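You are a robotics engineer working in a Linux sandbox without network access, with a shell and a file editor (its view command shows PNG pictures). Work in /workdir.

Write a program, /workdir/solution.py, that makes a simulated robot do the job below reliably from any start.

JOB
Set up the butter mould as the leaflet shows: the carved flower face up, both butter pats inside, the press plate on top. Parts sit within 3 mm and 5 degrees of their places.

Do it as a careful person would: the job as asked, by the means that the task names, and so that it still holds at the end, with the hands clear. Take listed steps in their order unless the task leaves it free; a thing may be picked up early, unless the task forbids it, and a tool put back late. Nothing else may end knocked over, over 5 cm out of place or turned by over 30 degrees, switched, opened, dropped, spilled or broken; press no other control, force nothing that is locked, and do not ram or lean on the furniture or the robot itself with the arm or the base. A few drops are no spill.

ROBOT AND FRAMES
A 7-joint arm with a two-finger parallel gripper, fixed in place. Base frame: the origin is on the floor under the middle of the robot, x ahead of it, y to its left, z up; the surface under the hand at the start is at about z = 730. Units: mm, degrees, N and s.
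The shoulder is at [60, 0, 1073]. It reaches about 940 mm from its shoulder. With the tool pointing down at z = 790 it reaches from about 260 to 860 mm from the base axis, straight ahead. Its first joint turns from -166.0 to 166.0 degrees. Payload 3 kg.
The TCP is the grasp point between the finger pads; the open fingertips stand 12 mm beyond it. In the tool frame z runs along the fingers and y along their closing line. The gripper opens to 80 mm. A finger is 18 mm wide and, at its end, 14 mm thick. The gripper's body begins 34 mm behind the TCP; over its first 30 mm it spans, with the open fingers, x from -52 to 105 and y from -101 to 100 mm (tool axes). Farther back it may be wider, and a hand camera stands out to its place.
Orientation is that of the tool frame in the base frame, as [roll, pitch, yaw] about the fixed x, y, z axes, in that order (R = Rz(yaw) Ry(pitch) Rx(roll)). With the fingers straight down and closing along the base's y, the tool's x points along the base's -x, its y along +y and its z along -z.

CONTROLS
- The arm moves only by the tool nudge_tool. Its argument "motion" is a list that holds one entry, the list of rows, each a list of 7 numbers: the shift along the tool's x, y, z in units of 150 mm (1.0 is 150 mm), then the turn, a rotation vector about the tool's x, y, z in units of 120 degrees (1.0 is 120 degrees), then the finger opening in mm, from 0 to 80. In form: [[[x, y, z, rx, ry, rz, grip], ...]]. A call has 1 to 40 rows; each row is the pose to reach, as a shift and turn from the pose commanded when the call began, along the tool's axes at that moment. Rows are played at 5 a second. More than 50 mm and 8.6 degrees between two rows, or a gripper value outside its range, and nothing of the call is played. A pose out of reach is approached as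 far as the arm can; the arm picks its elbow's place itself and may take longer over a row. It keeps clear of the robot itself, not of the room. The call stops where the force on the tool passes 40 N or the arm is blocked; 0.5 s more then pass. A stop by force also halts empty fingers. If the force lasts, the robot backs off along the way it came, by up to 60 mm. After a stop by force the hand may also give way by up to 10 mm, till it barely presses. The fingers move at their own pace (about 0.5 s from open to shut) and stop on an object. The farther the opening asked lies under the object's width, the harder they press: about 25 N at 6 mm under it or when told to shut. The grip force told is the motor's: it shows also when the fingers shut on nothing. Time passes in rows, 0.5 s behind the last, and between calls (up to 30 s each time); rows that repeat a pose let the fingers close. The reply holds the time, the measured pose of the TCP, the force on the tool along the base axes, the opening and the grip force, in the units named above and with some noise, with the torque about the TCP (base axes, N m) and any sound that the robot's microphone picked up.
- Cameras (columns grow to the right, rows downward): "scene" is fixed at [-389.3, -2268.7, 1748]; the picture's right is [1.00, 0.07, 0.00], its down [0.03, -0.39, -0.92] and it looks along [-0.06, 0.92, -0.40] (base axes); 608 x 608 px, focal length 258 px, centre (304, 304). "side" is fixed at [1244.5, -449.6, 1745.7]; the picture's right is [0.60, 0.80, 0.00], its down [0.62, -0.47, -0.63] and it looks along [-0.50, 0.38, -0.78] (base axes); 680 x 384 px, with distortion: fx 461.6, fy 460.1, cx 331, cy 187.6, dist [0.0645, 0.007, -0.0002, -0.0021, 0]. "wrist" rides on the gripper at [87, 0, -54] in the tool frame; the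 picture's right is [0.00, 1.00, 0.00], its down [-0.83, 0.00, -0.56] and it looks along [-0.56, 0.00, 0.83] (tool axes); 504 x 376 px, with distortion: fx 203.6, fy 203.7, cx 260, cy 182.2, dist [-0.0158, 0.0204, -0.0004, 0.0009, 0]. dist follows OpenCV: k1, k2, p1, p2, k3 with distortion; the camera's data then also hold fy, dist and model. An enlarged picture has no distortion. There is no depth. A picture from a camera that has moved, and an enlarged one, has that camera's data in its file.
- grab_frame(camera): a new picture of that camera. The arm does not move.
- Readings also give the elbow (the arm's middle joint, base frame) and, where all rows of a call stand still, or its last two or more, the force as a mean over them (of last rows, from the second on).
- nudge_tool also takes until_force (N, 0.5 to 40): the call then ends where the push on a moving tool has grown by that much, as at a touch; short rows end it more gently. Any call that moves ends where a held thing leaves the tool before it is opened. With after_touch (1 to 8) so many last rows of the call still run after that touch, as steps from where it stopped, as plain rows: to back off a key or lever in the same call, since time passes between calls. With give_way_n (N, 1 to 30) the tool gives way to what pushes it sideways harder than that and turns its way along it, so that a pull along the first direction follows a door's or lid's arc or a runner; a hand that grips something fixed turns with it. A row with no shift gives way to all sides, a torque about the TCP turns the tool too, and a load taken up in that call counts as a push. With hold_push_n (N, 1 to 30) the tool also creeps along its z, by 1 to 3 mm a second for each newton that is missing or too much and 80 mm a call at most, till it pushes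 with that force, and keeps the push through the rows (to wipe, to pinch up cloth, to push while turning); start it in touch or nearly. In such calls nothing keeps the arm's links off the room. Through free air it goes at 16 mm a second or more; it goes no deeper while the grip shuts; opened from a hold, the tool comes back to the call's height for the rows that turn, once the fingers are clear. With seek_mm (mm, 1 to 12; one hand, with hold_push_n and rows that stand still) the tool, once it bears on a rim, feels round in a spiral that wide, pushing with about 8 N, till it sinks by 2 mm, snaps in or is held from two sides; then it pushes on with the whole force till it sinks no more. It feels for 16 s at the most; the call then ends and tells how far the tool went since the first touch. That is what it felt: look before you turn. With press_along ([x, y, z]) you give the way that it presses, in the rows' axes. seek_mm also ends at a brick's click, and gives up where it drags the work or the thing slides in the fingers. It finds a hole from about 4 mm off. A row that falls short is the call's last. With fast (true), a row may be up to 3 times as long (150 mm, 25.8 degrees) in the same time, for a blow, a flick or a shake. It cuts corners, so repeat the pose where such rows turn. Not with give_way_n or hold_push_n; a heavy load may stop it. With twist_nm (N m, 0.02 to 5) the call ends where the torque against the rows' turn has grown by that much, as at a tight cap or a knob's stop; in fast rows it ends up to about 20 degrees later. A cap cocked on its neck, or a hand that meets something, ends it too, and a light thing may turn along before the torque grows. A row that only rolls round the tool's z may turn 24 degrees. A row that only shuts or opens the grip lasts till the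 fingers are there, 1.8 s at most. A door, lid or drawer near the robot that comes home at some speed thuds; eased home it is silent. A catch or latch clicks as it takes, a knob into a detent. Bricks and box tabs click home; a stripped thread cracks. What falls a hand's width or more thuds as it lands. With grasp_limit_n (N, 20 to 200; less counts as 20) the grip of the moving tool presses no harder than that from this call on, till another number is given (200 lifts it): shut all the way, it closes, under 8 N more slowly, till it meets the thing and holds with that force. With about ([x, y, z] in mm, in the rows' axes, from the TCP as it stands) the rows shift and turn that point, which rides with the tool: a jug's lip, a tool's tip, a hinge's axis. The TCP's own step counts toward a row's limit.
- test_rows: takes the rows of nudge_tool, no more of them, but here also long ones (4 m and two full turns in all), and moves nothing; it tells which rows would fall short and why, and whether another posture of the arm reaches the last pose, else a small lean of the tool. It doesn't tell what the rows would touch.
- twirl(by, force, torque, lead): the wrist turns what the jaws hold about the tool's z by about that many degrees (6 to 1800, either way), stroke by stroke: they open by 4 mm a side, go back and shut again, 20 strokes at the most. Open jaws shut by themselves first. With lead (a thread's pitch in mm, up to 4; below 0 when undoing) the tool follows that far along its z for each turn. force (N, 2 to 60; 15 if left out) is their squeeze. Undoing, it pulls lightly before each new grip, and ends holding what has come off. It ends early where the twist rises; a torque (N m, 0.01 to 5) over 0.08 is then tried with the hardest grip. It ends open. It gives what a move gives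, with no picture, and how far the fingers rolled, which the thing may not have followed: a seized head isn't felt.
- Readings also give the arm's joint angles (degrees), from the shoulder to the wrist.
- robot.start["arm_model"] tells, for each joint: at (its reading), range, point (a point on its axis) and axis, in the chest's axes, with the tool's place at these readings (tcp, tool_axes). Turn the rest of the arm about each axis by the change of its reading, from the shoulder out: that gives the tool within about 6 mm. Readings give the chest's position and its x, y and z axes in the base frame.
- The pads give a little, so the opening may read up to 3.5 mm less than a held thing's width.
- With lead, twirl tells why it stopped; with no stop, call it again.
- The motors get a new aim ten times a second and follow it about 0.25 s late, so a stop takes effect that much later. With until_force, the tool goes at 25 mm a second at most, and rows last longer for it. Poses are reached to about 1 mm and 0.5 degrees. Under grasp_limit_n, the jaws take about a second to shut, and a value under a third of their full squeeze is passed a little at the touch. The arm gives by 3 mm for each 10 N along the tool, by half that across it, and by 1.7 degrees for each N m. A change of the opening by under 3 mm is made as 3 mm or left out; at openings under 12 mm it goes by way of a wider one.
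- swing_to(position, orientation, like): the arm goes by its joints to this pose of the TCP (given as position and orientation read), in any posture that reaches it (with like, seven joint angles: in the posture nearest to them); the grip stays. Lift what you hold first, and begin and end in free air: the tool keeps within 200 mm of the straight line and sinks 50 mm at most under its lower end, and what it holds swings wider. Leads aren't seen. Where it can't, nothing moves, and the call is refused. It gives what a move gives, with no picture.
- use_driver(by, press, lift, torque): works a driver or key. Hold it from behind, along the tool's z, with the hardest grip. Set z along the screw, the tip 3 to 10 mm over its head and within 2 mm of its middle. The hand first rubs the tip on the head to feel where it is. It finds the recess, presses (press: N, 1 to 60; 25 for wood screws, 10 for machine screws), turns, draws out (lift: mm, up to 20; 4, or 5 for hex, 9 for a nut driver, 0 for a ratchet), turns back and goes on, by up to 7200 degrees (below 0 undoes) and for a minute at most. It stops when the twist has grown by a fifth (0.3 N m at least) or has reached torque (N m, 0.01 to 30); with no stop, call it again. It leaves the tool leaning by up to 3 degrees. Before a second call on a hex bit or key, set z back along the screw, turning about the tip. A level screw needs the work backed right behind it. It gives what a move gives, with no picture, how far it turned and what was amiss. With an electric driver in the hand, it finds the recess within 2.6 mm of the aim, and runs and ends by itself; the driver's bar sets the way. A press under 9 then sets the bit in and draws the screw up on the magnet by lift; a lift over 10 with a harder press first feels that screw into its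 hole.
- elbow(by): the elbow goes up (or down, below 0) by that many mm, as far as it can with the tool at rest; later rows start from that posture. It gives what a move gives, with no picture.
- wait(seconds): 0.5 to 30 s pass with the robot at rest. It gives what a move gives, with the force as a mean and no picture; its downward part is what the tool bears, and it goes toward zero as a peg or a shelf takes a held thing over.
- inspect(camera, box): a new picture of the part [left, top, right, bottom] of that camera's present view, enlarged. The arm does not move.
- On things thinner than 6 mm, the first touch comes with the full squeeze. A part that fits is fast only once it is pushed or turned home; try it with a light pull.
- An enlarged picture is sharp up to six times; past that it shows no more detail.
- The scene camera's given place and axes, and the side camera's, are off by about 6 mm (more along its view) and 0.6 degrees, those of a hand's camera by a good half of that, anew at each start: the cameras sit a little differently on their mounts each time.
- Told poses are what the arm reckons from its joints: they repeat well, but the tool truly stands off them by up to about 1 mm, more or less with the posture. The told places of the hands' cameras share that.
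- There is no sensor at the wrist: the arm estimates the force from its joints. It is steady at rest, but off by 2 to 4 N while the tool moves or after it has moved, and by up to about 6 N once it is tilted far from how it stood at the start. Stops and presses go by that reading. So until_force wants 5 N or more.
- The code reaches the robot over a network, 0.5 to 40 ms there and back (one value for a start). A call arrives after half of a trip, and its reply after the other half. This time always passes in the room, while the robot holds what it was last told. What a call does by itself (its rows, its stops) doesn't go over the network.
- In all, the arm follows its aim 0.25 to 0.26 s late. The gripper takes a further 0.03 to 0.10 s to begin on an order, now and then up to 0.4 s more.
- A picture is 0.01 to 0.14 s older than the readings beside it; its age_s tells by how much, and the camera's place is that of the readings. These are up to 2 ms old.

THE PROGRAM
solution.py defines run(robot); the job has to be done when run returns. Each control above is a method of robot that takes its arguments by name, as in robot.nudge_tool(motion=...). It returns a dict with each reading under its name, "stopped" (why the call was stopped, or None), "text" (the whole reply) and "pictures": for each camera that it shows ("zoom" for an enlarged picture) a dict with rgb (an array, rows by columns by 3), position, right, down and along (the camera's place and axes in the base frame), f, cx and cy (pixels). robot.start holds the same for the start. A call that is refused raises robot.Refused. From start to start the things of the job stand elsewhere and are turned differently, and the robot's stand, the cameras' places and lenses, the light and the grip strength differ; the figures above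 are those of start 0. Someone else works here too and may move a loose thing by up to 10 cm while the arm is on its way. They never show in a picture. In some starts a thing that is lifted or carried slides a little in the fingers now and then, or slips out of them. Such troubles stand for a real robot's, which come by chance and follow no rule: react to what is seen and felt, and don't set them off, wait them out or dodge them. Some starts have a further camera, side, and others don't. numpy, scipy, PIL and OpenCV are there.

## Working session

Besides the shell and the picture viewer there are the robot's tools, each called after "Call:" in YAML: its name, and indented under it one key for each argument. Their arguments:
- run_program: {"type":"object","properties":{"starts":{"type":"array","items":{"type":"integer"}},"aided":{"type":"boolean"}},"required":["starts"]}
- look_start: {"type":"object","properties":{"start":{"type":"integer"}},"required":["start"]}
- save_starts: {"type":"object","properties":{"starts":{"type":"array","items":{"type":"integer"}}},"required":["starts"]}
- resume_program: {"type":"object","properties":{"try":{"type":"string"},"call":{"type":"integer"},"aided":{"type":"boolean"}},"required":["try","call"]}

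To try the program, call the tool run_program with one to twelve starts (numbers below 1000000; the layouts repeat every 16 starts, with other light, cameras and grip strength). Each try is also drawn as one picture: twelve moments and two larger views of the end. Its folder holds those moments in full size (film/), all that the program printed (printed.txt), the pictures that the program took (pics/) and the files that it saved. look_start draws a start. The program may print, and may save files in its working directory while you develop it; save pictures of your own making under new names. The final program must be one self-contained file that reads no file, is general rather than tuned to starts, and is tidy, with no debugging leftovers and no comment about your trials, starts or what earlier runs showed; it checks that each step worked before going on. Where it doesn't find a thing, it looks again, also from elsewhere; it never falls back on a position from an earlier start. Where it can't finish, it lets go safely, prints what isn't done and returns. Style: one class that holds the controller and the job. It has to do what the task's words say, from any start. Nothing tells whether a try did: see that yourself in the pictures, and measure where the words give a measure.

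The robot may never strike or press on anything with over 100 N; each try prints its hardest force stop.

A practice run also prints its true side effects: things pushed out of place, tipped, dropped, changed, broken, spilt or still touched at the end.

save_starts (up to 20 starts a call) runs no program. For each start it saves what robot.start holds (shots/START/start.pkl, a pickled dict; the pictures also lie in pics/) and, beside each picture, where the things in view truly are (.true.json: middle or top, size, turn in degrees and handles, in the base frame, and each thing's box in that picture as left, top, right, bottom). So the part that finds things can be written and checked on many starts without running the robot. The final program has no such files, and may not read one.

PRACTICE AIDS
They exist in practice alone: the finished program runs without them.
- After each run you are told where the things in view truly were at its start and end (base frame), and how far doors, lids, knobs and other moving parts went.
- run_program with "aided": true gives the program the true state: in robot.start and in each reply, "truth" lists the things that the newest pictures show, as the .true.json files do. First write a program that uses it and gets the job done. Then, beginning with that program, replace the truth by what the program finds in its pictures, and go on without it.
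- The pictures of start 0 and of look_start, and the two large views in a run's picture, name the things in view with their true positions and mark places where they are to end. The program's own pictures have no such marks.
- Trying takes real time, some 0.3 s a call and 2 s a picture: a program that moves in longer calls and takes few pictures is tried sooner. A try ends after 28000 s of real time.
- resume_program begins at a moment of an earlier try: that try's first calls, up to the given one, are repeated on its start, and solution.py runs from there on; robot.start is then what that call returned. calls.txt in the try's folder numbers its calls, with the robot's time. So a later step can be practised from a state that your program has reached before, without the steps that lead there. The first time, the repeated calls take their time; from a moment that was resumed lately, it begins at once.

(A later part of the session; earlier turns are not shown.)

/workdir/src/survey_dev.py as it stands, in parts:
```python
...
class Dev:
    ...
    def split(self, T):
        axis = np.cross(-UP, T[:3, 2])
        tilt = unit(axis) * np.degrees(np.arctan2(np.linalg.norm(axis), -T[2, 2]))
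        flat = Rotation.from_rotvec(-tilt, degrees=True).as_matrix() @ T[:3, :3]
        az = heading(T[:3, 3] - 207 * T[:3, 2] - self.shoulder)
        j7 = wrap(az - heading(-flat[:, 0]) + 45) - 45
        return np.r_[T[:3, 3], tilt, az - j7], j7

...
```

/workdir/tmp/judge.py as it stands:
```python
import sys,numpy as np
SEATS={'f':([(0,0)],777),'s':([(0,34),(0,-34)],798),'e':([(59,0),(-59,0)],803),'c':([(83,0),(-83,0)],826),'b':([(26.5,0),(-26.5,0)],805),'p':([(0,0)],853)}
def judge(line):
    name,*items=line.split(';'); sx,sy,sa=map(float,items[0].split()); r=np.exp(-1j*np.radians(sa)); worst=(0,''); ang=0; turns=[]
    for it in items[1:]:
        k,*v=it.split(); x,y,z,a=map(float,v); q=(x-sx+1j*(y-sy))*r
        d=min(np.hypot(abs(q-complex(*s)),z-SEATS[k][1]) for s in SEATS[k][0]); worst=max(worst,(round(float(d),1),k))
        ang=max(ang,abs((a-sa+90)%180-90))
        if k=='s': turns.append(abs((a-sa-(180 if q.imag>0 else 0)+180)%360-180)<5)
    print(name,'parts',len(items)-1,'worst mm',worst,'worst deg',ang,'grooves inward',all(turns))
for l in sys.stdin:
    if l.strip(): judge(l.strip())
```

```bash
cd /workdir && cmp solution.py runs/046_start5008/solution.py && echo same-file && python3 tmp/judge.py <<'E'
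5008;750 40 -90;f 750 40 777 -90;s 715 41 798 -90;e 749 99 803 -90;c 750 124 826 90;b 750 14 805 -90;s 784 41 798 90;e 749 -19 803 -90;c 749 -42 826 -90;b 749 67 805 -90;p 749 39 853 90
5009;431 559 -45;f 431 559 777 135;s 407 534 798 -45;e 389 600 803 -45;c 373 617 826 -45;b 413 577 805 135;s 456 583 798 135;e 473 516 803 -45;c 490 500 826 135;b 450 539 805 135;p 431 560 853 135
5010;650 40 -90;f 650 41 777 90;s 684 41 798 90;e 649 -18 803 -90;c 650 124 826 -90;b 650 68 805 90;s 615 41 798 -90;e 649 100 803 -90;c 649 -43 826 90;b 649 14 805 -90;p 648 40 853 90
5011;467 523 -45;f 467 523 777 135;s 442 499 798 -45;e 424 565 803 -45;c 407 583 826 135;b 447 542 805 -45;s 490 548 798 135;e 508 481 803 -45;c 525 465 826 -45;p 465 523 853 -45
5012;750 140 -90;f 750 140 777 90;s 784 141 798 90;e 749 200 803 -90;c 749 224 826 90;b 749 167 805 90;s 715 141 798 -90;e 749 82 803 -90;c 750 58 826 -90;b 750 115 805 -90;p 749 141 853 -90
5013;650 -10 -90;f 650 -9 777 -90;s 684 -9 798 90;e 649 50 803 -90;c 650 -91 826 -90;b 650 -36 805 -90;s 616 -9 798 -90;e 649 -68 803 -90;c 650 74 826 -90;b 650 17 805 90;p 649 -10 853 90
5014;650 190 -90;f 650 191 777 90;s 615 191 798 -90;e 649 132 803 -90;c 649 275 826 90;b 650 217 805 90;s 684 191 798 90;e 649 250 803 -90;c 649 109 826 90;b 650 165 805 -90;p 648 192 853 90
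5015;650 140 -90;f 650 141 777 -90;s 684 141 798 90;e 649 201 803 -90;c 650 224 826 -90;b 650 115 805 -90;s 616 141 798 -90;e 649 82 803 -90;c 651 59 826 -90;b 650 168 805 -90;p 649 140 853 -90
E
ls runs/046_start5011 runs/046_start5011/film; ls runs/046_start5011/pics | tail -20
```

```text
same-file
5008 parts 10 worst mm (1.4, 's') worst deg 0 grooves inward True
5009 parts 10 worst mm (1.3, 'e') worst deg 0 grooves inward True
5010 parts 10 worst mm (2.0, 'p') worst deg 0 grooves inward True
5011 parts 9 worst mm (2.0, 'p') worst deg 0 grooves inward True
5012 parts 10 worst mm (1.5, 'b') worst deg 0 grooves inward True
5013 parts 10 worst mm (2.0, 'c') worst deg 0 grooves inward True
5014 parts 10 worst mm (2.8, 'p') worst deg 0 grooves inward True
5015 parts 10 worst mm (2.2, 'e') worst deg 0 grooves inward True
runs/046_start5011:
calls.txt
film
film.png
pics
printed.txt
solution.py

runs/046_start5011/film:
00_0s.png
01_27s.png
02_51s.png
03_119s.png
04_148s.png
05_188s.png
06_241s.png
07_302s.png
08_373s.png
09_523s.png
10_652s.png
11_773s.png
461_zoom.json
461_zoom.png
463_zoom.json
463_zoom.png
465_zoom.json
465_zoom.png
469_zoom.json
469_zoom.png
477_zoom.json
477_zoom.png
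478_zoom.json
478_zoom.png
482_zoom.json
482_zoom.png
483_zoom.json
483_zoom.png
486_zoom.json
486_zoom.png
487_zoom.json
487_zoom.png
```

View /workdir/runs/046_start5011/film.png

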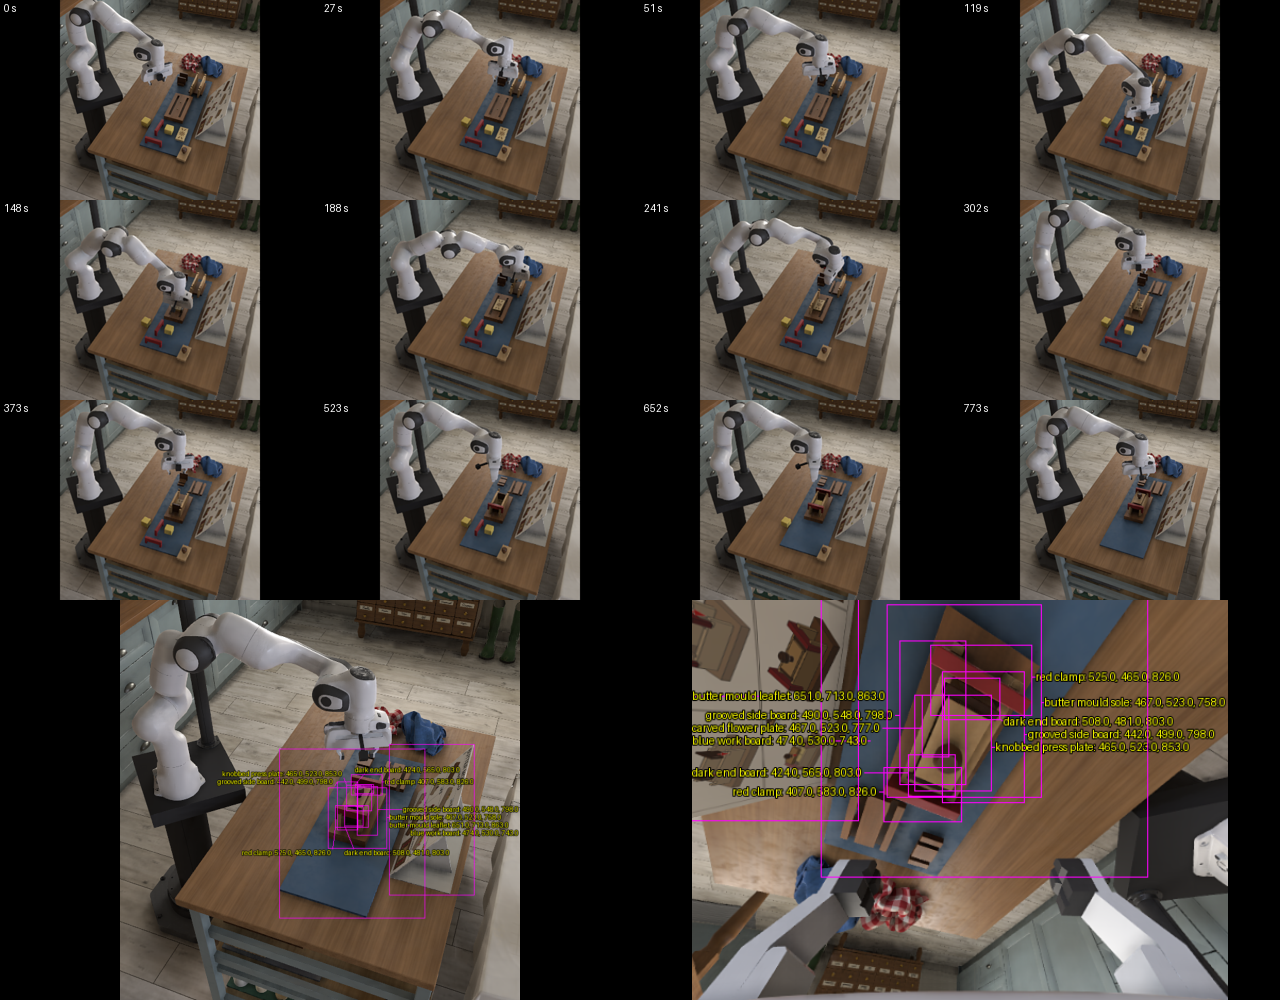

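```bash
cd /workdir && python3 - <<'E'
import glob,cv2,numpy as np
f=sorted(glob.glob('runs/046_start5011/pics/*_zoom.png'))[-20:]
ims=[cv2.putText(cv2.resize(cv2.imread(x),(256,200)),x.split('/')[-1][:3],(4,18),0,0.6,(0,255,255),2) for x in f]
cv2.imwrite('tmp/sheet5011.png',np.vstack([np.hstack(ims[i:i+5]) for i in range(0,20,5)]))
E
```

```text
(no output)
```

View /workdir/tmp/sheet5011.png

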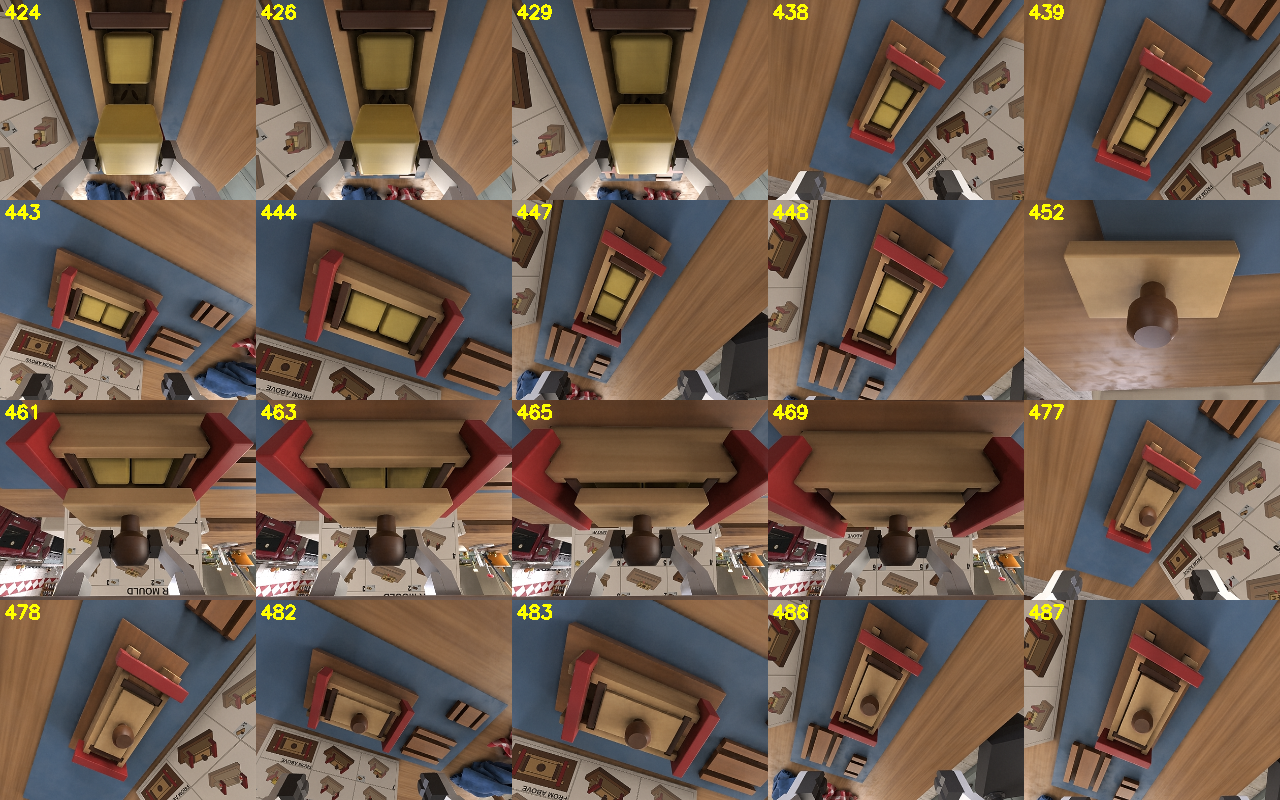

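Call:
run_program:
  starts: [5016,5017,5018,5019,5020,5021,5022,5023]

```text
start 5016: the program ran to its end; ended at 770 s after 439 calls; force stops 0; side effects: none; picture: runs/047_start5016/film.png
truly, at the start (base frame, mm): carved flower plate middle [647.0, 470.0, 747.0], turned -45.0 degrees; grooved side board middle [277.0, 765.0, 780.0], turned -45.0 degrees; dark end board middle [160.0, 738.0, 775.0], turned -45.0 degrees; red clamp middle [608.0, 311.0, 766.0], turned -45.0 degrees; butter pat middle [443.0, 311.0, 751.0], turned 175.0 degrees; grooved side board middle [316.0, 805.0, 780.0], turned -45.0 degrees; dark end board middle [200.0, 698.0, 775.0], turned -45.0 degrees; red clamp middle [662.0, 249.0, 761.0], turned 96.0 degrees; butter pat middle [590.0, 407.0, 761.0], turned -45.0 degrees; knobbed press plate middle [780.0, 407.0, 767.0], turned -74.0 degrees
truly, at the end (base frame, mm): carved flower plate middle [431.0, 559.0, 777.0], turned -45.0 degrees; grooved side board middle [406.0, 535.0, 798.0], turned -45.0 degrees; dark end board middle [388.0, 601.0, 803.0], turned -45.0 degrees; red clamp middle [489.0, 501.0, 826.0], turned -45.0 degrees; butter pat middle [449.0, 540.0, 805.0], turned 135.0 degrees; grooved side board middle [454.0, 583.0, 798.0], turned 135.0 degrees; dark end board middle [471.0, 517.0, 803.0], turned -45.0 degrees; red clamp middle [371.0, 618.0, 826.0], turned 135.0 degrees; butter pat middle [411.0, 578.0, 805.0], turned -45.0 degrees; knobbed press plate middle [429.0, 559.0, 853.0], turned -45.0 degrees; butter mould sole middle [431.0, 559.0, 758.0], turned -45.0 degrees; blue work board middle [438.0, 566.0, 743.0], turned -45.0 degrees; butter mould leaflet middle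 [645.0, 734.0, 863.0], turned -43.0 degrees
The butter mould is set up.

start 5017: the program ran to its end; ended at 5896 s after 1669 calls; force stops 0; side effects: none; picture: runs/047_start5017/film.png
truly, at the start (base frame, mm): carved flower plate middle [755.0, -185.0, 747.0], turned 91.0 degrees; grooved side board middle [687.0, 295.0, 780.0], turned -90.0 degrees; dark end board middle [585.0, 358.0, 775.0], turned -90.0 degrees; red clamp middle [485.0, -112.0, 756.0], turned -5.0 degrees; butter pat middle [573.0, -136.0, 761.0], turned 94.0 degrees; grooved side board middle [743.0, 295.0, 780.0], turned -90.0 degrees; dark end board middle [585.0, 302.0, 775.0], turned -90.0 degrees; red clamp middle [600.0, -310.0, 766.0], turned -90.0 degrees; butter pat middle [655.0, -180.0, 761.0], turned -90.0 degrees; knobbed press plate middle [780.0, -338.0, 767.0], turned 150.0 degrees; checked napkin middle [572.0, 597.0, 752.0], its own corners [[527.0, 673.0, 746.0], [492.0, 543.0, 730.0], [648.0, 492.0, 730.0], [659.0, 626.0, 730.0]], 29% lying open
truly, at the end (base frame, mm): carved flower plate middle [755.0, -185.0, 747.0], turned 91.0 degrees; grooved side board middle [439.0, 376.0, 768.0], turned -144.0 degrees; dark end board middle [542.0, 388.0, 754.0], turned -180.0 degrees; red clamp middle [485.0, -112.0, 756.0], turned -5.0 degrees; butter pat middle [573.0, -136.0, 761.0], turned 94.0 degrees; grooved side board middle [743.0, 295.0, 780.0], turned -90.0 degrees; dark end board middle [527.0, 322.0, 755.0], turned -162.0 degrees; red clamp middle [600.0, -310.0, 766.0], turned -90.0 degrees; butter pat middle [655.0, -180.0, 761.0], turned -90.0 degrees; knobbed press plate middle [780.0, -338.0, 767.0], turned 150.0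 degrees; checked napkin middle [572.0, 597.0, 752.0], its own corners [[527.0, 673.0, 746.0], [492.0, 543.0, 730.0], [648.0, 492.0, 730.0], [659.0, 626.0, 730.0]], 29% lying open; blue t-shirt middle [753.0, 585.0, 762.0], its own corners (two of the hem, then the upper outer ends) [[728.0, 585.0, 737.0], [758.0, 570.0, 732.0], [814.0, 502.0, 731.0], [749.0, 674.0, 731.0]], the middle of its top edge [797.0, 615.0, 731.0], 20% lying open
Setback: no flower plate was found.
Setback: no flower plate was found.
Setback: no flower plate was found.
Setback: no flower plate was found.
Setback: no flower plate was found.
Setback: no flower plate was found.
Setback: no flower plate was found.
Setback: no flower plate was found.
Setback: no flower plate was found.
Setback: no flower plate was found.
Setback: no flower plate was found.
Setback: no flower plate was found.
Setback: no flower plate was found.
Setback: no flower plate was found.
Setback: no flower plate was found.
Setback: no flower plate was found.
Setback: no flower plate was found.
Setback: no flower plate was found.
Setback: no flower plate was found.
Setback: no flower plate was found.
Not done: flower plate, side board, end board, clamp, butter pat, press plate

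start 5018: the program ran to its end; ended at 821 s after 475 calls; force stops 0; side effects: none; picture: runs/047_start5018/film.png
truly, at the start (base frame, mm): carved flower plate middle [787.0, -18.0, 747.0], turned 88.0 degrees; grooved side board middle [687.0, 345.0, 780.0], turned -90.0 degrees; dark end board middle [585.0, 408.0, 775.0], turned -90.0 degrees; red clamp middle [597.0, -184.0, 766.0], turned 94.0 degrees; butter pat middle [524.0, -58.0, 761.0], turned 82.0 degrees; grooved side board middle [743.0, 345.0, 780.0], turned -90.0 degrees; dark end board middle [585.0, 352.0, 775.0], turned -90.0 degrees; red clamp middle [612.0, -300.0, 761.0], turned -171.0 degrees; butter pat middle [722.0, -161.0, 761.0], turned -1.0 degrees; knobbed press plate middle [732.0, -282.0, 767.0], turned 169.0 degrees; butter mould sole middle [650.0, 90.0, 758.0], turned -90.0 degrees; blue work board middle [660.0, 90.0, 743.0], turned -90.0 degrees
truly, at the end (base frame, mm): carved flower plate middle [650.0, 90.0, 777.0], turned 90.0 degrees; grooved side board middle [684.0, 90.0, 798.0], turned 90.0 degrees; dark end board middle [650.0, 31.0, 803.0], turned -90.0 degrees; red clamp middle [650.0, 174.0, 826.0], turned 90.0 degrees; butter pat middle [650.0, 64.0, 805.0], turned 91.0 degrees; grooved side board middle [616.0, 90.0, 798.0], turned -90.0 degrees; dark end board middle [649.0, 150.0, 803.0], turned -90.0 degrees; red clamp middle [649.0, 7.0, 826.0], turned -90.0 degrees; butter pat middle [650.0, 117.0, 805.0], turned 90.0 degrees; knobbed press plate middle [649.0, 89.0, 853.0], turned -90.0 degrees; butter mould sole middle [650.0, 90.0, 758.0], turned -90.0 degrees; blue work board middle [660.0, 90.0, 743.0], turned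 -90.0 degrees; butter mould leaflet middle [933.0, 91.0, 863.0], turned -90.0 degrees
Setback: the butter pat is no longer where it was.
The butter mould is set up.

start 5019: the program ran to its end; ended at 859 s after 488 calls; force stops 0; side effects: none; picture: runs/047_start5019/film.png
truly, at the start (base frame, mm): carved flower plate middle [669.0, 515.0, 747.0], turned -55.0 degrees; grooved side board middle [312.0, 730.0, 780.0], turned -45.0 degrees; dark end board middle [196.0, 702.0, 775.0], turned -45.0 degrees; red clamp middle [581.0, 239.0, 761.0], turned 145.0 degrees; butter pat middle [537.0, 307.0, 761.0], turned -157.0 degrees; grooved side board middle [352.0, 769.0, 780.0], turned -45.0 degrees; dark end board middle [235.0, 663.0, 775.0], turned -45.0 degrees; red clamp middle [703.0, 213.0, 761.0], turned 172.0 degrees; butter pat middle [590.0, 375.0, 761.0], turned 121.0 degrees; knobbed press plate middle [781.0, 291.0, 766.0], turned -70.0 degrees; breakfast tray middle [555.0, 202.0, 580.0], turned -45.0 degrees
truly, at the end (base frame, mm): carved flower plate middle [466.0, 524.0, 777.0], turned -45.0 degrees; grooved side board middle [441.0, 499.0, 798.0], turned -45.0 degrees; dark end board middle [507.0, 482.0, 803.0], turned -45.0 degrees; red clamp middle [524.0, 466.0, 826.0], turned 135.0 degrees; butter pat middle [485.0, 505.0, 805.0], turned 135.0 degrees; grooved side board middle [490.0, 548.0, 798.0], turned 135.0 degrees; dark end board middle [423.0, 565.0, 803.0], turned -45.0 degrees; red clamp middle [407.0, 583.0, 826.0], turned 135.0 degrees; knobbed press plate middle [465.0, 523.0, 853.0], turned -45.0 degrees; butter mould sole middle [466.0, 524.0, 758.0], turned -45.0 degrees; blue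 work board middle [474.0, 531.0, 743.0], turned -45.0 degrees; butter mould leaflet middle [682.0, 711.0, 863.0], turned -45.0 degrees
Setback: the butter pat is no longer where it was.
The butter mould is set up.

start 5020: the program ran to its end; ended at 767 s after 457 calls; force stops 0; side effects: none; picture: runs/047_start5020/film.png
truly, at the start (base frame, mm): carved flower plate middle [735.0, -109.0, 747.0], turned -104.0 degrees; grooved side board middle [687.0, 345.0, 780.0], turned -90.0 degrees; dark end board middle [585.0, 408.0, 775.0], turned -90.0 degrees; red clamp middle [477.0, -129.0, 756.0], turned 148.0 degrees; butter pat middle [570.0, -130.0, 761.0], turned -90.0 degrees; grooved side board middle [743.0, 345.0, 780.0], turned -90.0 degrees; dark end board middle [585.0, 352.0, 775.0], turned -90.0 degrees; red clamp middle [552.0, -290.0, 756.0], turned -106.0 degrees; butter pat middle [655.0, -130.0, 761.0], turned -90.0 degrees; knobbed press plate middle [789.0, -282.0, 767.0], turned -115.0 degrees
truly, at the end (base frame, mm): carved flower plate middle [650.0, 91.0, 777.0], turned -90.0 degrees; grooved side board middle [684.0, 91.0, 798.0], turned 90.0 degrees; dark end board middle [649.0, 33.0, 803.0], turned -90.0 degrees; red clamp middle [649.0, 175.0, 826.0], turned 90.0 degrees; butter pat middle [650.0, 65.0, 805.0], turned -90.0 degrees; grooved side board middle [616.0, 91.0, 798.0], turned -90.0 degrees; dark end board middle [649.0, 150.0, 803.0], turned -90.0 degrees; red clamp middle [650.0, 9.0, 826.0], turned -90.0 degrees; butter pat middle [650.0, 117.0, 805.0], turned -89.0 degrees; knobbed press plate middle [649.0, 92.0, 853.0], turned -90.0 degrees; butter mould sole middle [650.0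, 90.0, 758.0], turned -90.0 degrees; blue work board middle [660.0, 90.0, 743.0], turned -90.0 degrees; butter mould leaflet middle [938.0, 61.0, 863.0], turned -89.0 degrees
Setback: the butter pat does not sit in its place.
The butter mould is set up.

start 5021: the program ran to its end; ended at 841 s after 477 calls; force stops 0; side effects: none; picture: runs/047_start5021/film.png
truly, at the start (base frame, mm): carved flower plate middle [667.0, -92.0, 747.0], turned 160.0 degrees; grooved side board middle [687.0, 345.0, 780.0], turned -90.0 degrees; dark end board middle [585.0, 408.0, 775.0], turned -90.0 degrees; red clamp middle [508.0, -104.0, 756.0], turned 178.0 degrees; butter pat middle [570.0, -130.0, 761.0], turned -90.0 degrees; grooved side board middle [743.0, 345.0, 780.0], turned -90.0 degrees; dark end board middle [585.0, 352.0, 775.0], turned -90.0 degrees; red clamp middle [609.0, -284.0, 761.0], turned -113.0 degrees; butter pat middle [665.0, -206.0, 761.0], turned -167.0 degrees; knobbed press plate middle [813.0, -289.0, 765.0], turned 167.0 degrees; butter mould sole middle [650.0, 90.0, 758.0], turned -90.0 degrees; blue work board middle [660.0, 90.0, 743.0], turned -90.0 degrees
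truly, at the end (base frame, mm): carved flower plate middle [650.0, 91.0, 777.0], turned -90.0 degrees; grooved side board middle [684.0, 91.0, 798.0], turned 90.0 degrees; dark end board middle [649.0, 150.0, 803.0], turned -90.0 degrees; red clamp middle [649.0, 8.0, 826.0], turned -90.0 degrees; butter pat middle [650.0, 65.0, 805.0], turned -90.0 degrees; grooved side board middle [616.0, 90.0, 798.0], turned -90.0 degrees; dark end board middle [649.0, 31.0, 803.0], turned -90.0 degrees; red clamp middle [650.0, 174.0, 826.0], turned -90.0 degrees; butter pat middle [651.0, 118.0, 805.0], turned -90.0 degrees; knobbed press plate middle [650.0, 89.0, 853.0], turned -90.0 degrees; butter mould sole middle [650.0, 90.0, 758.0], turned -90.0 degrees; blue work board middle [660.0, 90.0, 743.0], turned -90.0 degrees; butter mould leaflet middle [936.0, 76.0, 863.0], turned -90.0 degrees
Setback: the butter pat slipped out of the fingers.
The butter mould is set up.

start 5022: the program ran to its end; ended at 903 s after 517 calls; force stops 0; side effects: none; picture: runs/047_start5022/film.png
truly, at the start (base frame, mm): carved flower plate middle [511.0, 657.0, 747.0], turned 138.0 degrees; grooved side board middle [242.0, 801.0, 780.0], turned -45.0 degrees; dark end board middle [125.0, 773.0, 775.0], turned -45.0 degrees; red clamp middle [573.0, 347.0, 766.0], turned -45.0 degrees; butter pat middle [466.0, 352.0, 761.0], turned 144.0 degrees; grooved side board middle [281.0, 840.0, 780.0], turned -45.0 degrees; dark end board middle [164.0, 733.0, 775.0], turned -45.0 degrees; red clamp middle [608.0, 311.0, 766.0], turned -45.0 degrees; butter pat middle [535.0, 465.0, 761.0], turned -70.0 degrees; knobbed press plate middle [764.0, 432.0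, 767.0], turned -159.0 degrees
truly, at the end (base frame, mm): carved flower plate middle [396.0, 594.0, 777.0], turned 135.0 degrees; grooved side board middle [420.0, 618.0, 798.0], turned 135.0 degrees; dark end board middle [353.0, 635.0, 803.0], turned -45.0 degrees; red clamp middle [454.0, 536.0, 826.0], turned -45.0 degrees; butter pat middle [413.0, 575.0, 805.0], turned 135.0 degrees; grooved side board middle [372.0, 569.0, 798.0], turned -45.0 degrees; dark end board middle [438.0, 551.0, 803.0], turned -45.0 degrees; red clamp middle [336.0, 653.0, 826.0], turned -45.0 degrees; butter pat middle [376.0, 613.0, 805.0], turned -45.0 degrees; knobbed press plate middle [397.0, 593.0, 853.0], turned -45.0 degrees; butter mould sole middle [396.0, 594.0, 758.0], turned -45.0 degrees; blue work board middle [403.0, 601.0, 743.0], turned -45.0 degrees; butter mould leaflet middle [604.0, 771.0, 863.0], turned -45.0 degrees
Setback: the butter pat does not sit in its place.
Setback: the butter pat is no longer where it was.
The butter mould is set up.

start 5023: the program ran to its end; ended at 833 s after 489 calls; force stops 0; side effects: none; picture: runs/047_start5023/film.png
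truly, at the start (base frame, mm): carved flower plate middle [782.0, -38.0, 747.0], turned 107.0 degrees; grooved side board middle [687.0, 395.0, 780.0], turned -90.0 degrees; dark end board middle [585.0, 458.0, 775.0], turned -90.0 degrees; red clamp middle [493.0, -164.0, 756.0], turned 161.0 degrees; butter pat middle [542.0, -59.0, 761.0], turned 81.0 degrees; grooved side board middle [743.0, 395.0, 780.0], turned -90.0 degrees; dark end board middle [585.0, 402.0, 775.0], turned -90.0 degrees; red clamp middle [624.0, -233.0, 766.0], turned -99.0 degrees; butter pat middle [655.0, -80.0, 761.0], turned -90.0 degrees; knobbed press plate middle [750.0, -224.0, 767.0], turned 55.0 degrees; butter mould sole middle [650.0, 140.0, 758.0], turned -90.0 degrees; checked napkin middle [572.0, 697.0, 752.0], its own corners [[527.0, 773.0, 746.0], [492.0, 643.0, 730.0], [648.0, 592.0, 730.0], [659.0, 726.0, 730.0]], 29% lying open; blue work board middle [660.0, 140.0, 743.0], turned -90.0 degrees
truly, at the end (base frame, mm): carved flower plate middle [650.0, 139.0, 777.0], turned 90.0 degrees; grooved side board middle [684.0, 140.0, 798.0], turned 90.0 degrees; dark end board middle [650.0, 81.0, 803.0], turned -90.0 degrees; red clamp middle [649.0, 223.0, 826.0], turned 90.0 degrees; butter pat middle [652.0, 112.0, 805.0], turned 90.0 degrees; grooved side board middle [616.0, 140.0, 798.0], turned -90.0 degrees; dark end board middle [649.0, 199.0, 803.0], turned -90.0 degrees; red clamp middle [651.0, 57.0, 826.0], turned -90.0 degrees; butter pat middle [652.0, 166.0, 805.0], turned -89.0 degrees; knobbed press plate middle [649.0, 139.0, 853.0], turned 91.0 degrees; butter mould sole middle [650.0, 140.0, 758.0], turned -90.0 degrees; blue work board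 middle [660.0, 140.0, 743.0], turned -90.0 degrees; butter mould leaflet middle [935.0, 120.0, 863.0], turned -90.0 degrees
Setback: the butter pat is no longer where it was.
The butter mould is set up.
```

View /workdir/runs/047_start5017/film.png

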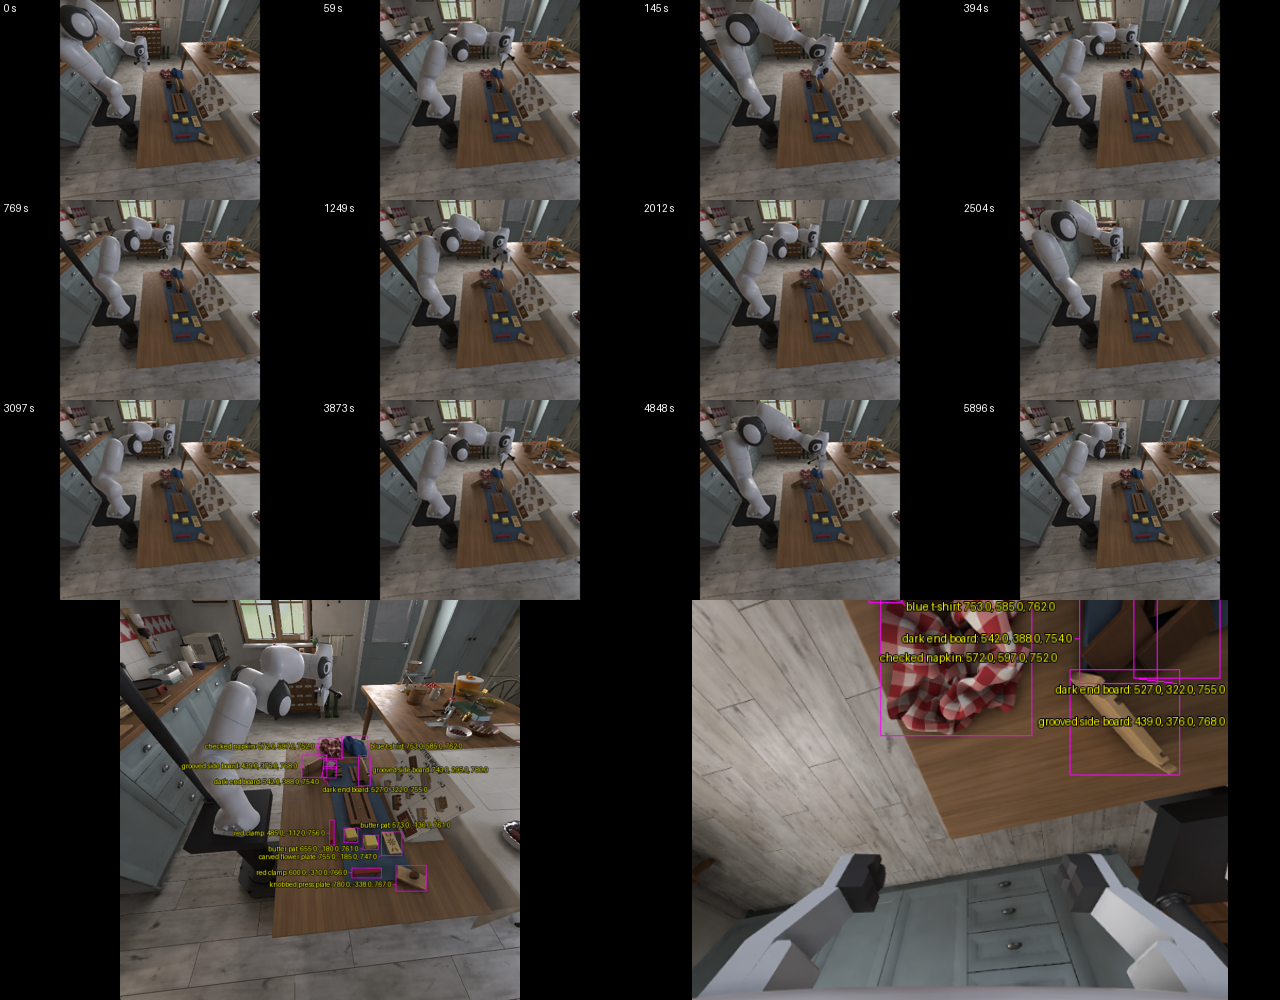

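```bash
cd /workdir && head -c 5000 runs/047_start5017/calls.txt; ls runs/047_start5017/pics | head -40; ls runs/047_start5017/pics | wc -l
```

```text
1 3.9 s nudge_tool
2 4.8 s nudge_tool
3 4.8 s inspect
4 12.7 s nudge_tool
5 13.6 s nudge_tool
6 13.6 s inspect
7 17.5 s nudge_tool
8 18.7 s elbow
9 19.6 s nudge_tool
10 19.6 s inspect
11 22.2 s nudge_tool
12 23.1 s nudge_tool
13 23.1 s inspect
14 28.1 s nudge_tool
15 29.7 s nudge_tool
16 30.5 s elbow
17 31.4 s nudge_tool
18 31.4 s inspect
19 34.0 s nudge_tool
20 35.3 s nudge_tool
21 35.3 s inspect
22 39.2 s nudge_tool
23 40.2 s elbow
24 41.1 s nudge_tool
25 41.2 s inspect
26 46.8 s nudge_tool
27 49.7 s nudge_tool
28 50.6 s nudge_tool
29 50.7 s inspect
30 50.7 s inspect
31 54.0 s nudge_tool
32 54.9 s nudge_tool
33 54.9 s inspect
34 55.0 s inspect
35 58.5 s nudge_tool
36 59.4 s nudge_tool
37 59.4 s inspect
38 59.4 s inspect
39 64.3 s nudge_tool
40 65.4 s nudge_tool
41 66.3 s nudge_tool
42 66.3 s inspect
43 69.6 s nudge_tool
44 70.5 s nudge_tool
45 70.6 s inspect
46 74.0 s nudge_tool
47 75.0 s nudge_tool
48 75.0 s inspect
49 79.9 s nudge_tool
50 82.2 s nudge_tool
51 83.1 s nudge_tool
52 83.1 s inspect
53 86.4 s nudge_tool
54 87.3 s nudge_tool
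55 87.3 s inspect
56 90.8 s nudge_tool
57 91.8 s nudge_tool
58 91.8 s inspect
59 126.5 s nudge_tool
60 127.4 s nudge_tool
61 128.3 s nudge_tool
62 128.4 s inspect
63 128.4 s inspect
64 131.7 s nudge_tool
65 132.6 s nudge_tool
66 132.6 s inspect
67 132.7 s inspect
68 136.1 s nudge_tool
69 137.1 s nudge_tool
70 137.1 s inspect
71 137.1 s inspect
72 142.5 s nudge_tool
73 144.6 s nudge_tool
74 145.5 s nudge_tool
75 145.6 s inspect
76 148.8 s nudge_tool
77 149.7 s nudge_tool
78 149.8 s inspect
79 153.2 s nudge_tool
80 154.2 s nudge_tool
81 154.2 s inspect
82 188.9 s nudge_tool
83 190.2 s nudge_tool
84 191.1 s nudge_tool
85 191.2 s inspect
86 194.4 s nudge_tool
87 195.3 s nudge_tool
88 195.3 s inspect
89 198.8 s nudge_tool
90 199.9 s elbow
91 200.8 s nudge_tool
92 200.8 s inspect
93 234.7 s nudge_tool
94 235.6 s nudge_tool
95 236.6 s nudge_tool
96 236.6 s inspect
97 239.8 s nudge_tool
98 240.8 s nudge_tool
99 240.8 s inspect
100 244.2 s nudge_tool
101 245.2 s nudge_tool
102 245.2 s inspect
103 279.9 s nudge_tool
104 281.4 s nudge_tool
105 282.4 s nudge_tool
106 282.4 s inspect
107 285.6 s nudge_tool
108 286.5 s nudge_tool
109 286.6 s inspect
110 290.0 s nudge_tool
111 290.9 s nudge_tool
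112 290.9 s inspect
113 325.6 s nudge_tool
114 327.0 s nudge_tool
115 327.9 s nudge_tool
116 327.9 s inspect
117 331.2 s nudge_tool
118 332.1 s nudge_tool
119 332.1 s inspect
120 335.6 s nudge_tool
121 336.5 s nudge_tool
122 336.5 s inspect
123 371.2 s nudge_tool
124 373.4 s nudge_tool
125 374.3 s nudge_tool
126 374.3 s inspect
127 374.4 s inspect
128 377.6 s nudge_tool
129 378.5 s nudge_tool
130 378.6 s inspect
131 378.6 s inspect
132 382.0 s nudge_tool
133 382.9 s nudge_tool
134 383.0 s inspect
135 383.0 s inspect
136 388.3 s nudge_tool
137 389.4 s nudge_tool
138 390.3 s nudge_tool
139 390.4 s inspect
140 393.6 s nudge_tool
141 394.5 s nudge_tool
142 394.5 s inspect
143 398.0 s nudge_tool
144 398.9 s nudge_tool
145 398.9 s inspect
146 433.6 s nudge_tool
147 435.0 s nudge_tool
148 435.9 s nudge_tool
149 435.9 s inspect
150 439.2 s nudge_tool
151 440.1 s nudge_tool
152 440.1 s inspect
153 443.6 s nudge_tool
154 444.5 s nudge_tool
155 444.5 s inspect
156 476.7 s nudge_tool
157 478.6 s nudge_tool
158 479.5 s nudge_tool
159 479.5 s inspect
160 482.8 s nudge_tool
161 483.7 s nudge_tool
162 483.7 s inspect
163 487.2 s nudge_tool
164 488.1 s nudge_tool
165 488.1 s inspect
166 522.8 s nudge_tool
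167 525.2 s nudge_tool
168 526.0 s elbow
169 526.9 s nudge_tool
170 526.9 s inspect
171 530.2 s nudge_tool
172 531.0 s elbow
173 531.9 s nudge_tool
174 532.0 s inspect
175 535.4 s nudge_tool
176 536.2 s elbow
177 537.2 s nudge_tool
178 537.2 s inspect
179 571.9 s nudge_tool
180 573.2 s nudge_tool
181 574.1 s nudge_tool
182 574.2 s inspect
183 577.4 s nudge_tool
184 578.4 s nudge_tool
185 578.4 s inspect
186 581.8 s nudge_tool
187 582.8 s elbow
188 583.7 s nudge_tool
189 583.7 s inspect
190 618.4 s nudge_tool
191 619.8 s nudge_tool
192 620.9 s elbow
193 621.8 s nudge_tool
194 621.8 s inspect
195 621.9 s inspect
196 625.1 s nudge_tool
197 626.0 s nudge_tool
198 626.0 s inspect
199 626.0 s inspect
200 629.5 s nudge_tool
201 630.4 s nudge_tool
202 630.4 s inspect
203 630.4 s inspect
204 635.5 s nudge_tool
205 637.6 s nudge_tool
206 638.5 s nudge_tool
207 638.5 s inspect
208 641.7 s nudge_tool
209 642.6 s nudge_tool
210 642.7 s inspect
211 646.1 s nudge_tool
212 647.0 s nudge_tool
213 647.0 s inspect
214 681.7 s nudge_tool
215 683.0 s nudge_tool
216 684.0 s nudge_tool
217 684.0 s inspect
218 687.2 s nudge_tool
219 688.1 s nudge_tool
220 688.2 s inspect
221 691.6 s nudge_tool
222 692.7 s elbow
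223 693.6 s nudge_tool
224 693.6 s inspect
225 724.3 s nudge_tool
226 725.2 s nudge_tool
227 726.1 s nudge_tool
228 726.2 s inspect
229 729.4 s nudge_tool
230 730.3 s nudge_tool
231 730.3 s inspect
232 733.8 s nudge_tool
233 734.7 s nudge_tool
234 734.7 s inspect
235 769.4 s nudge_tool
236 771.0 s nudge_tool
237 771.9 s nudge_t000_scene.json
000_scene.png
000_side.json
000_side.png
000_wrist.json
000_wrist.png
003_zoom.json
003_zoom.png
007_zoom.json
007_zoom.png
012_zoom.json
012_zoom.png
015_zoom.json
015_zoom.png
021_zoom.json
021_zoom.png
025_zoom.json
025_zoom.png
030_zoom.json
030_zoom.png
035_zoom.json
035_zoom.png
036_zoom.json
036_zoom.png
040_zoom.json
040_zoom.png
041_zoom.json
041_zoom.png
045_zoom.json
045_zoom.png
046_zoom.json
046_zoom.png
051_zoom.json
051_zoom.png
055_zoom.json
055_zoom.png
058_zoom.json
058_zoom.png
063_zoom.json
063_zoom.png
1128
```

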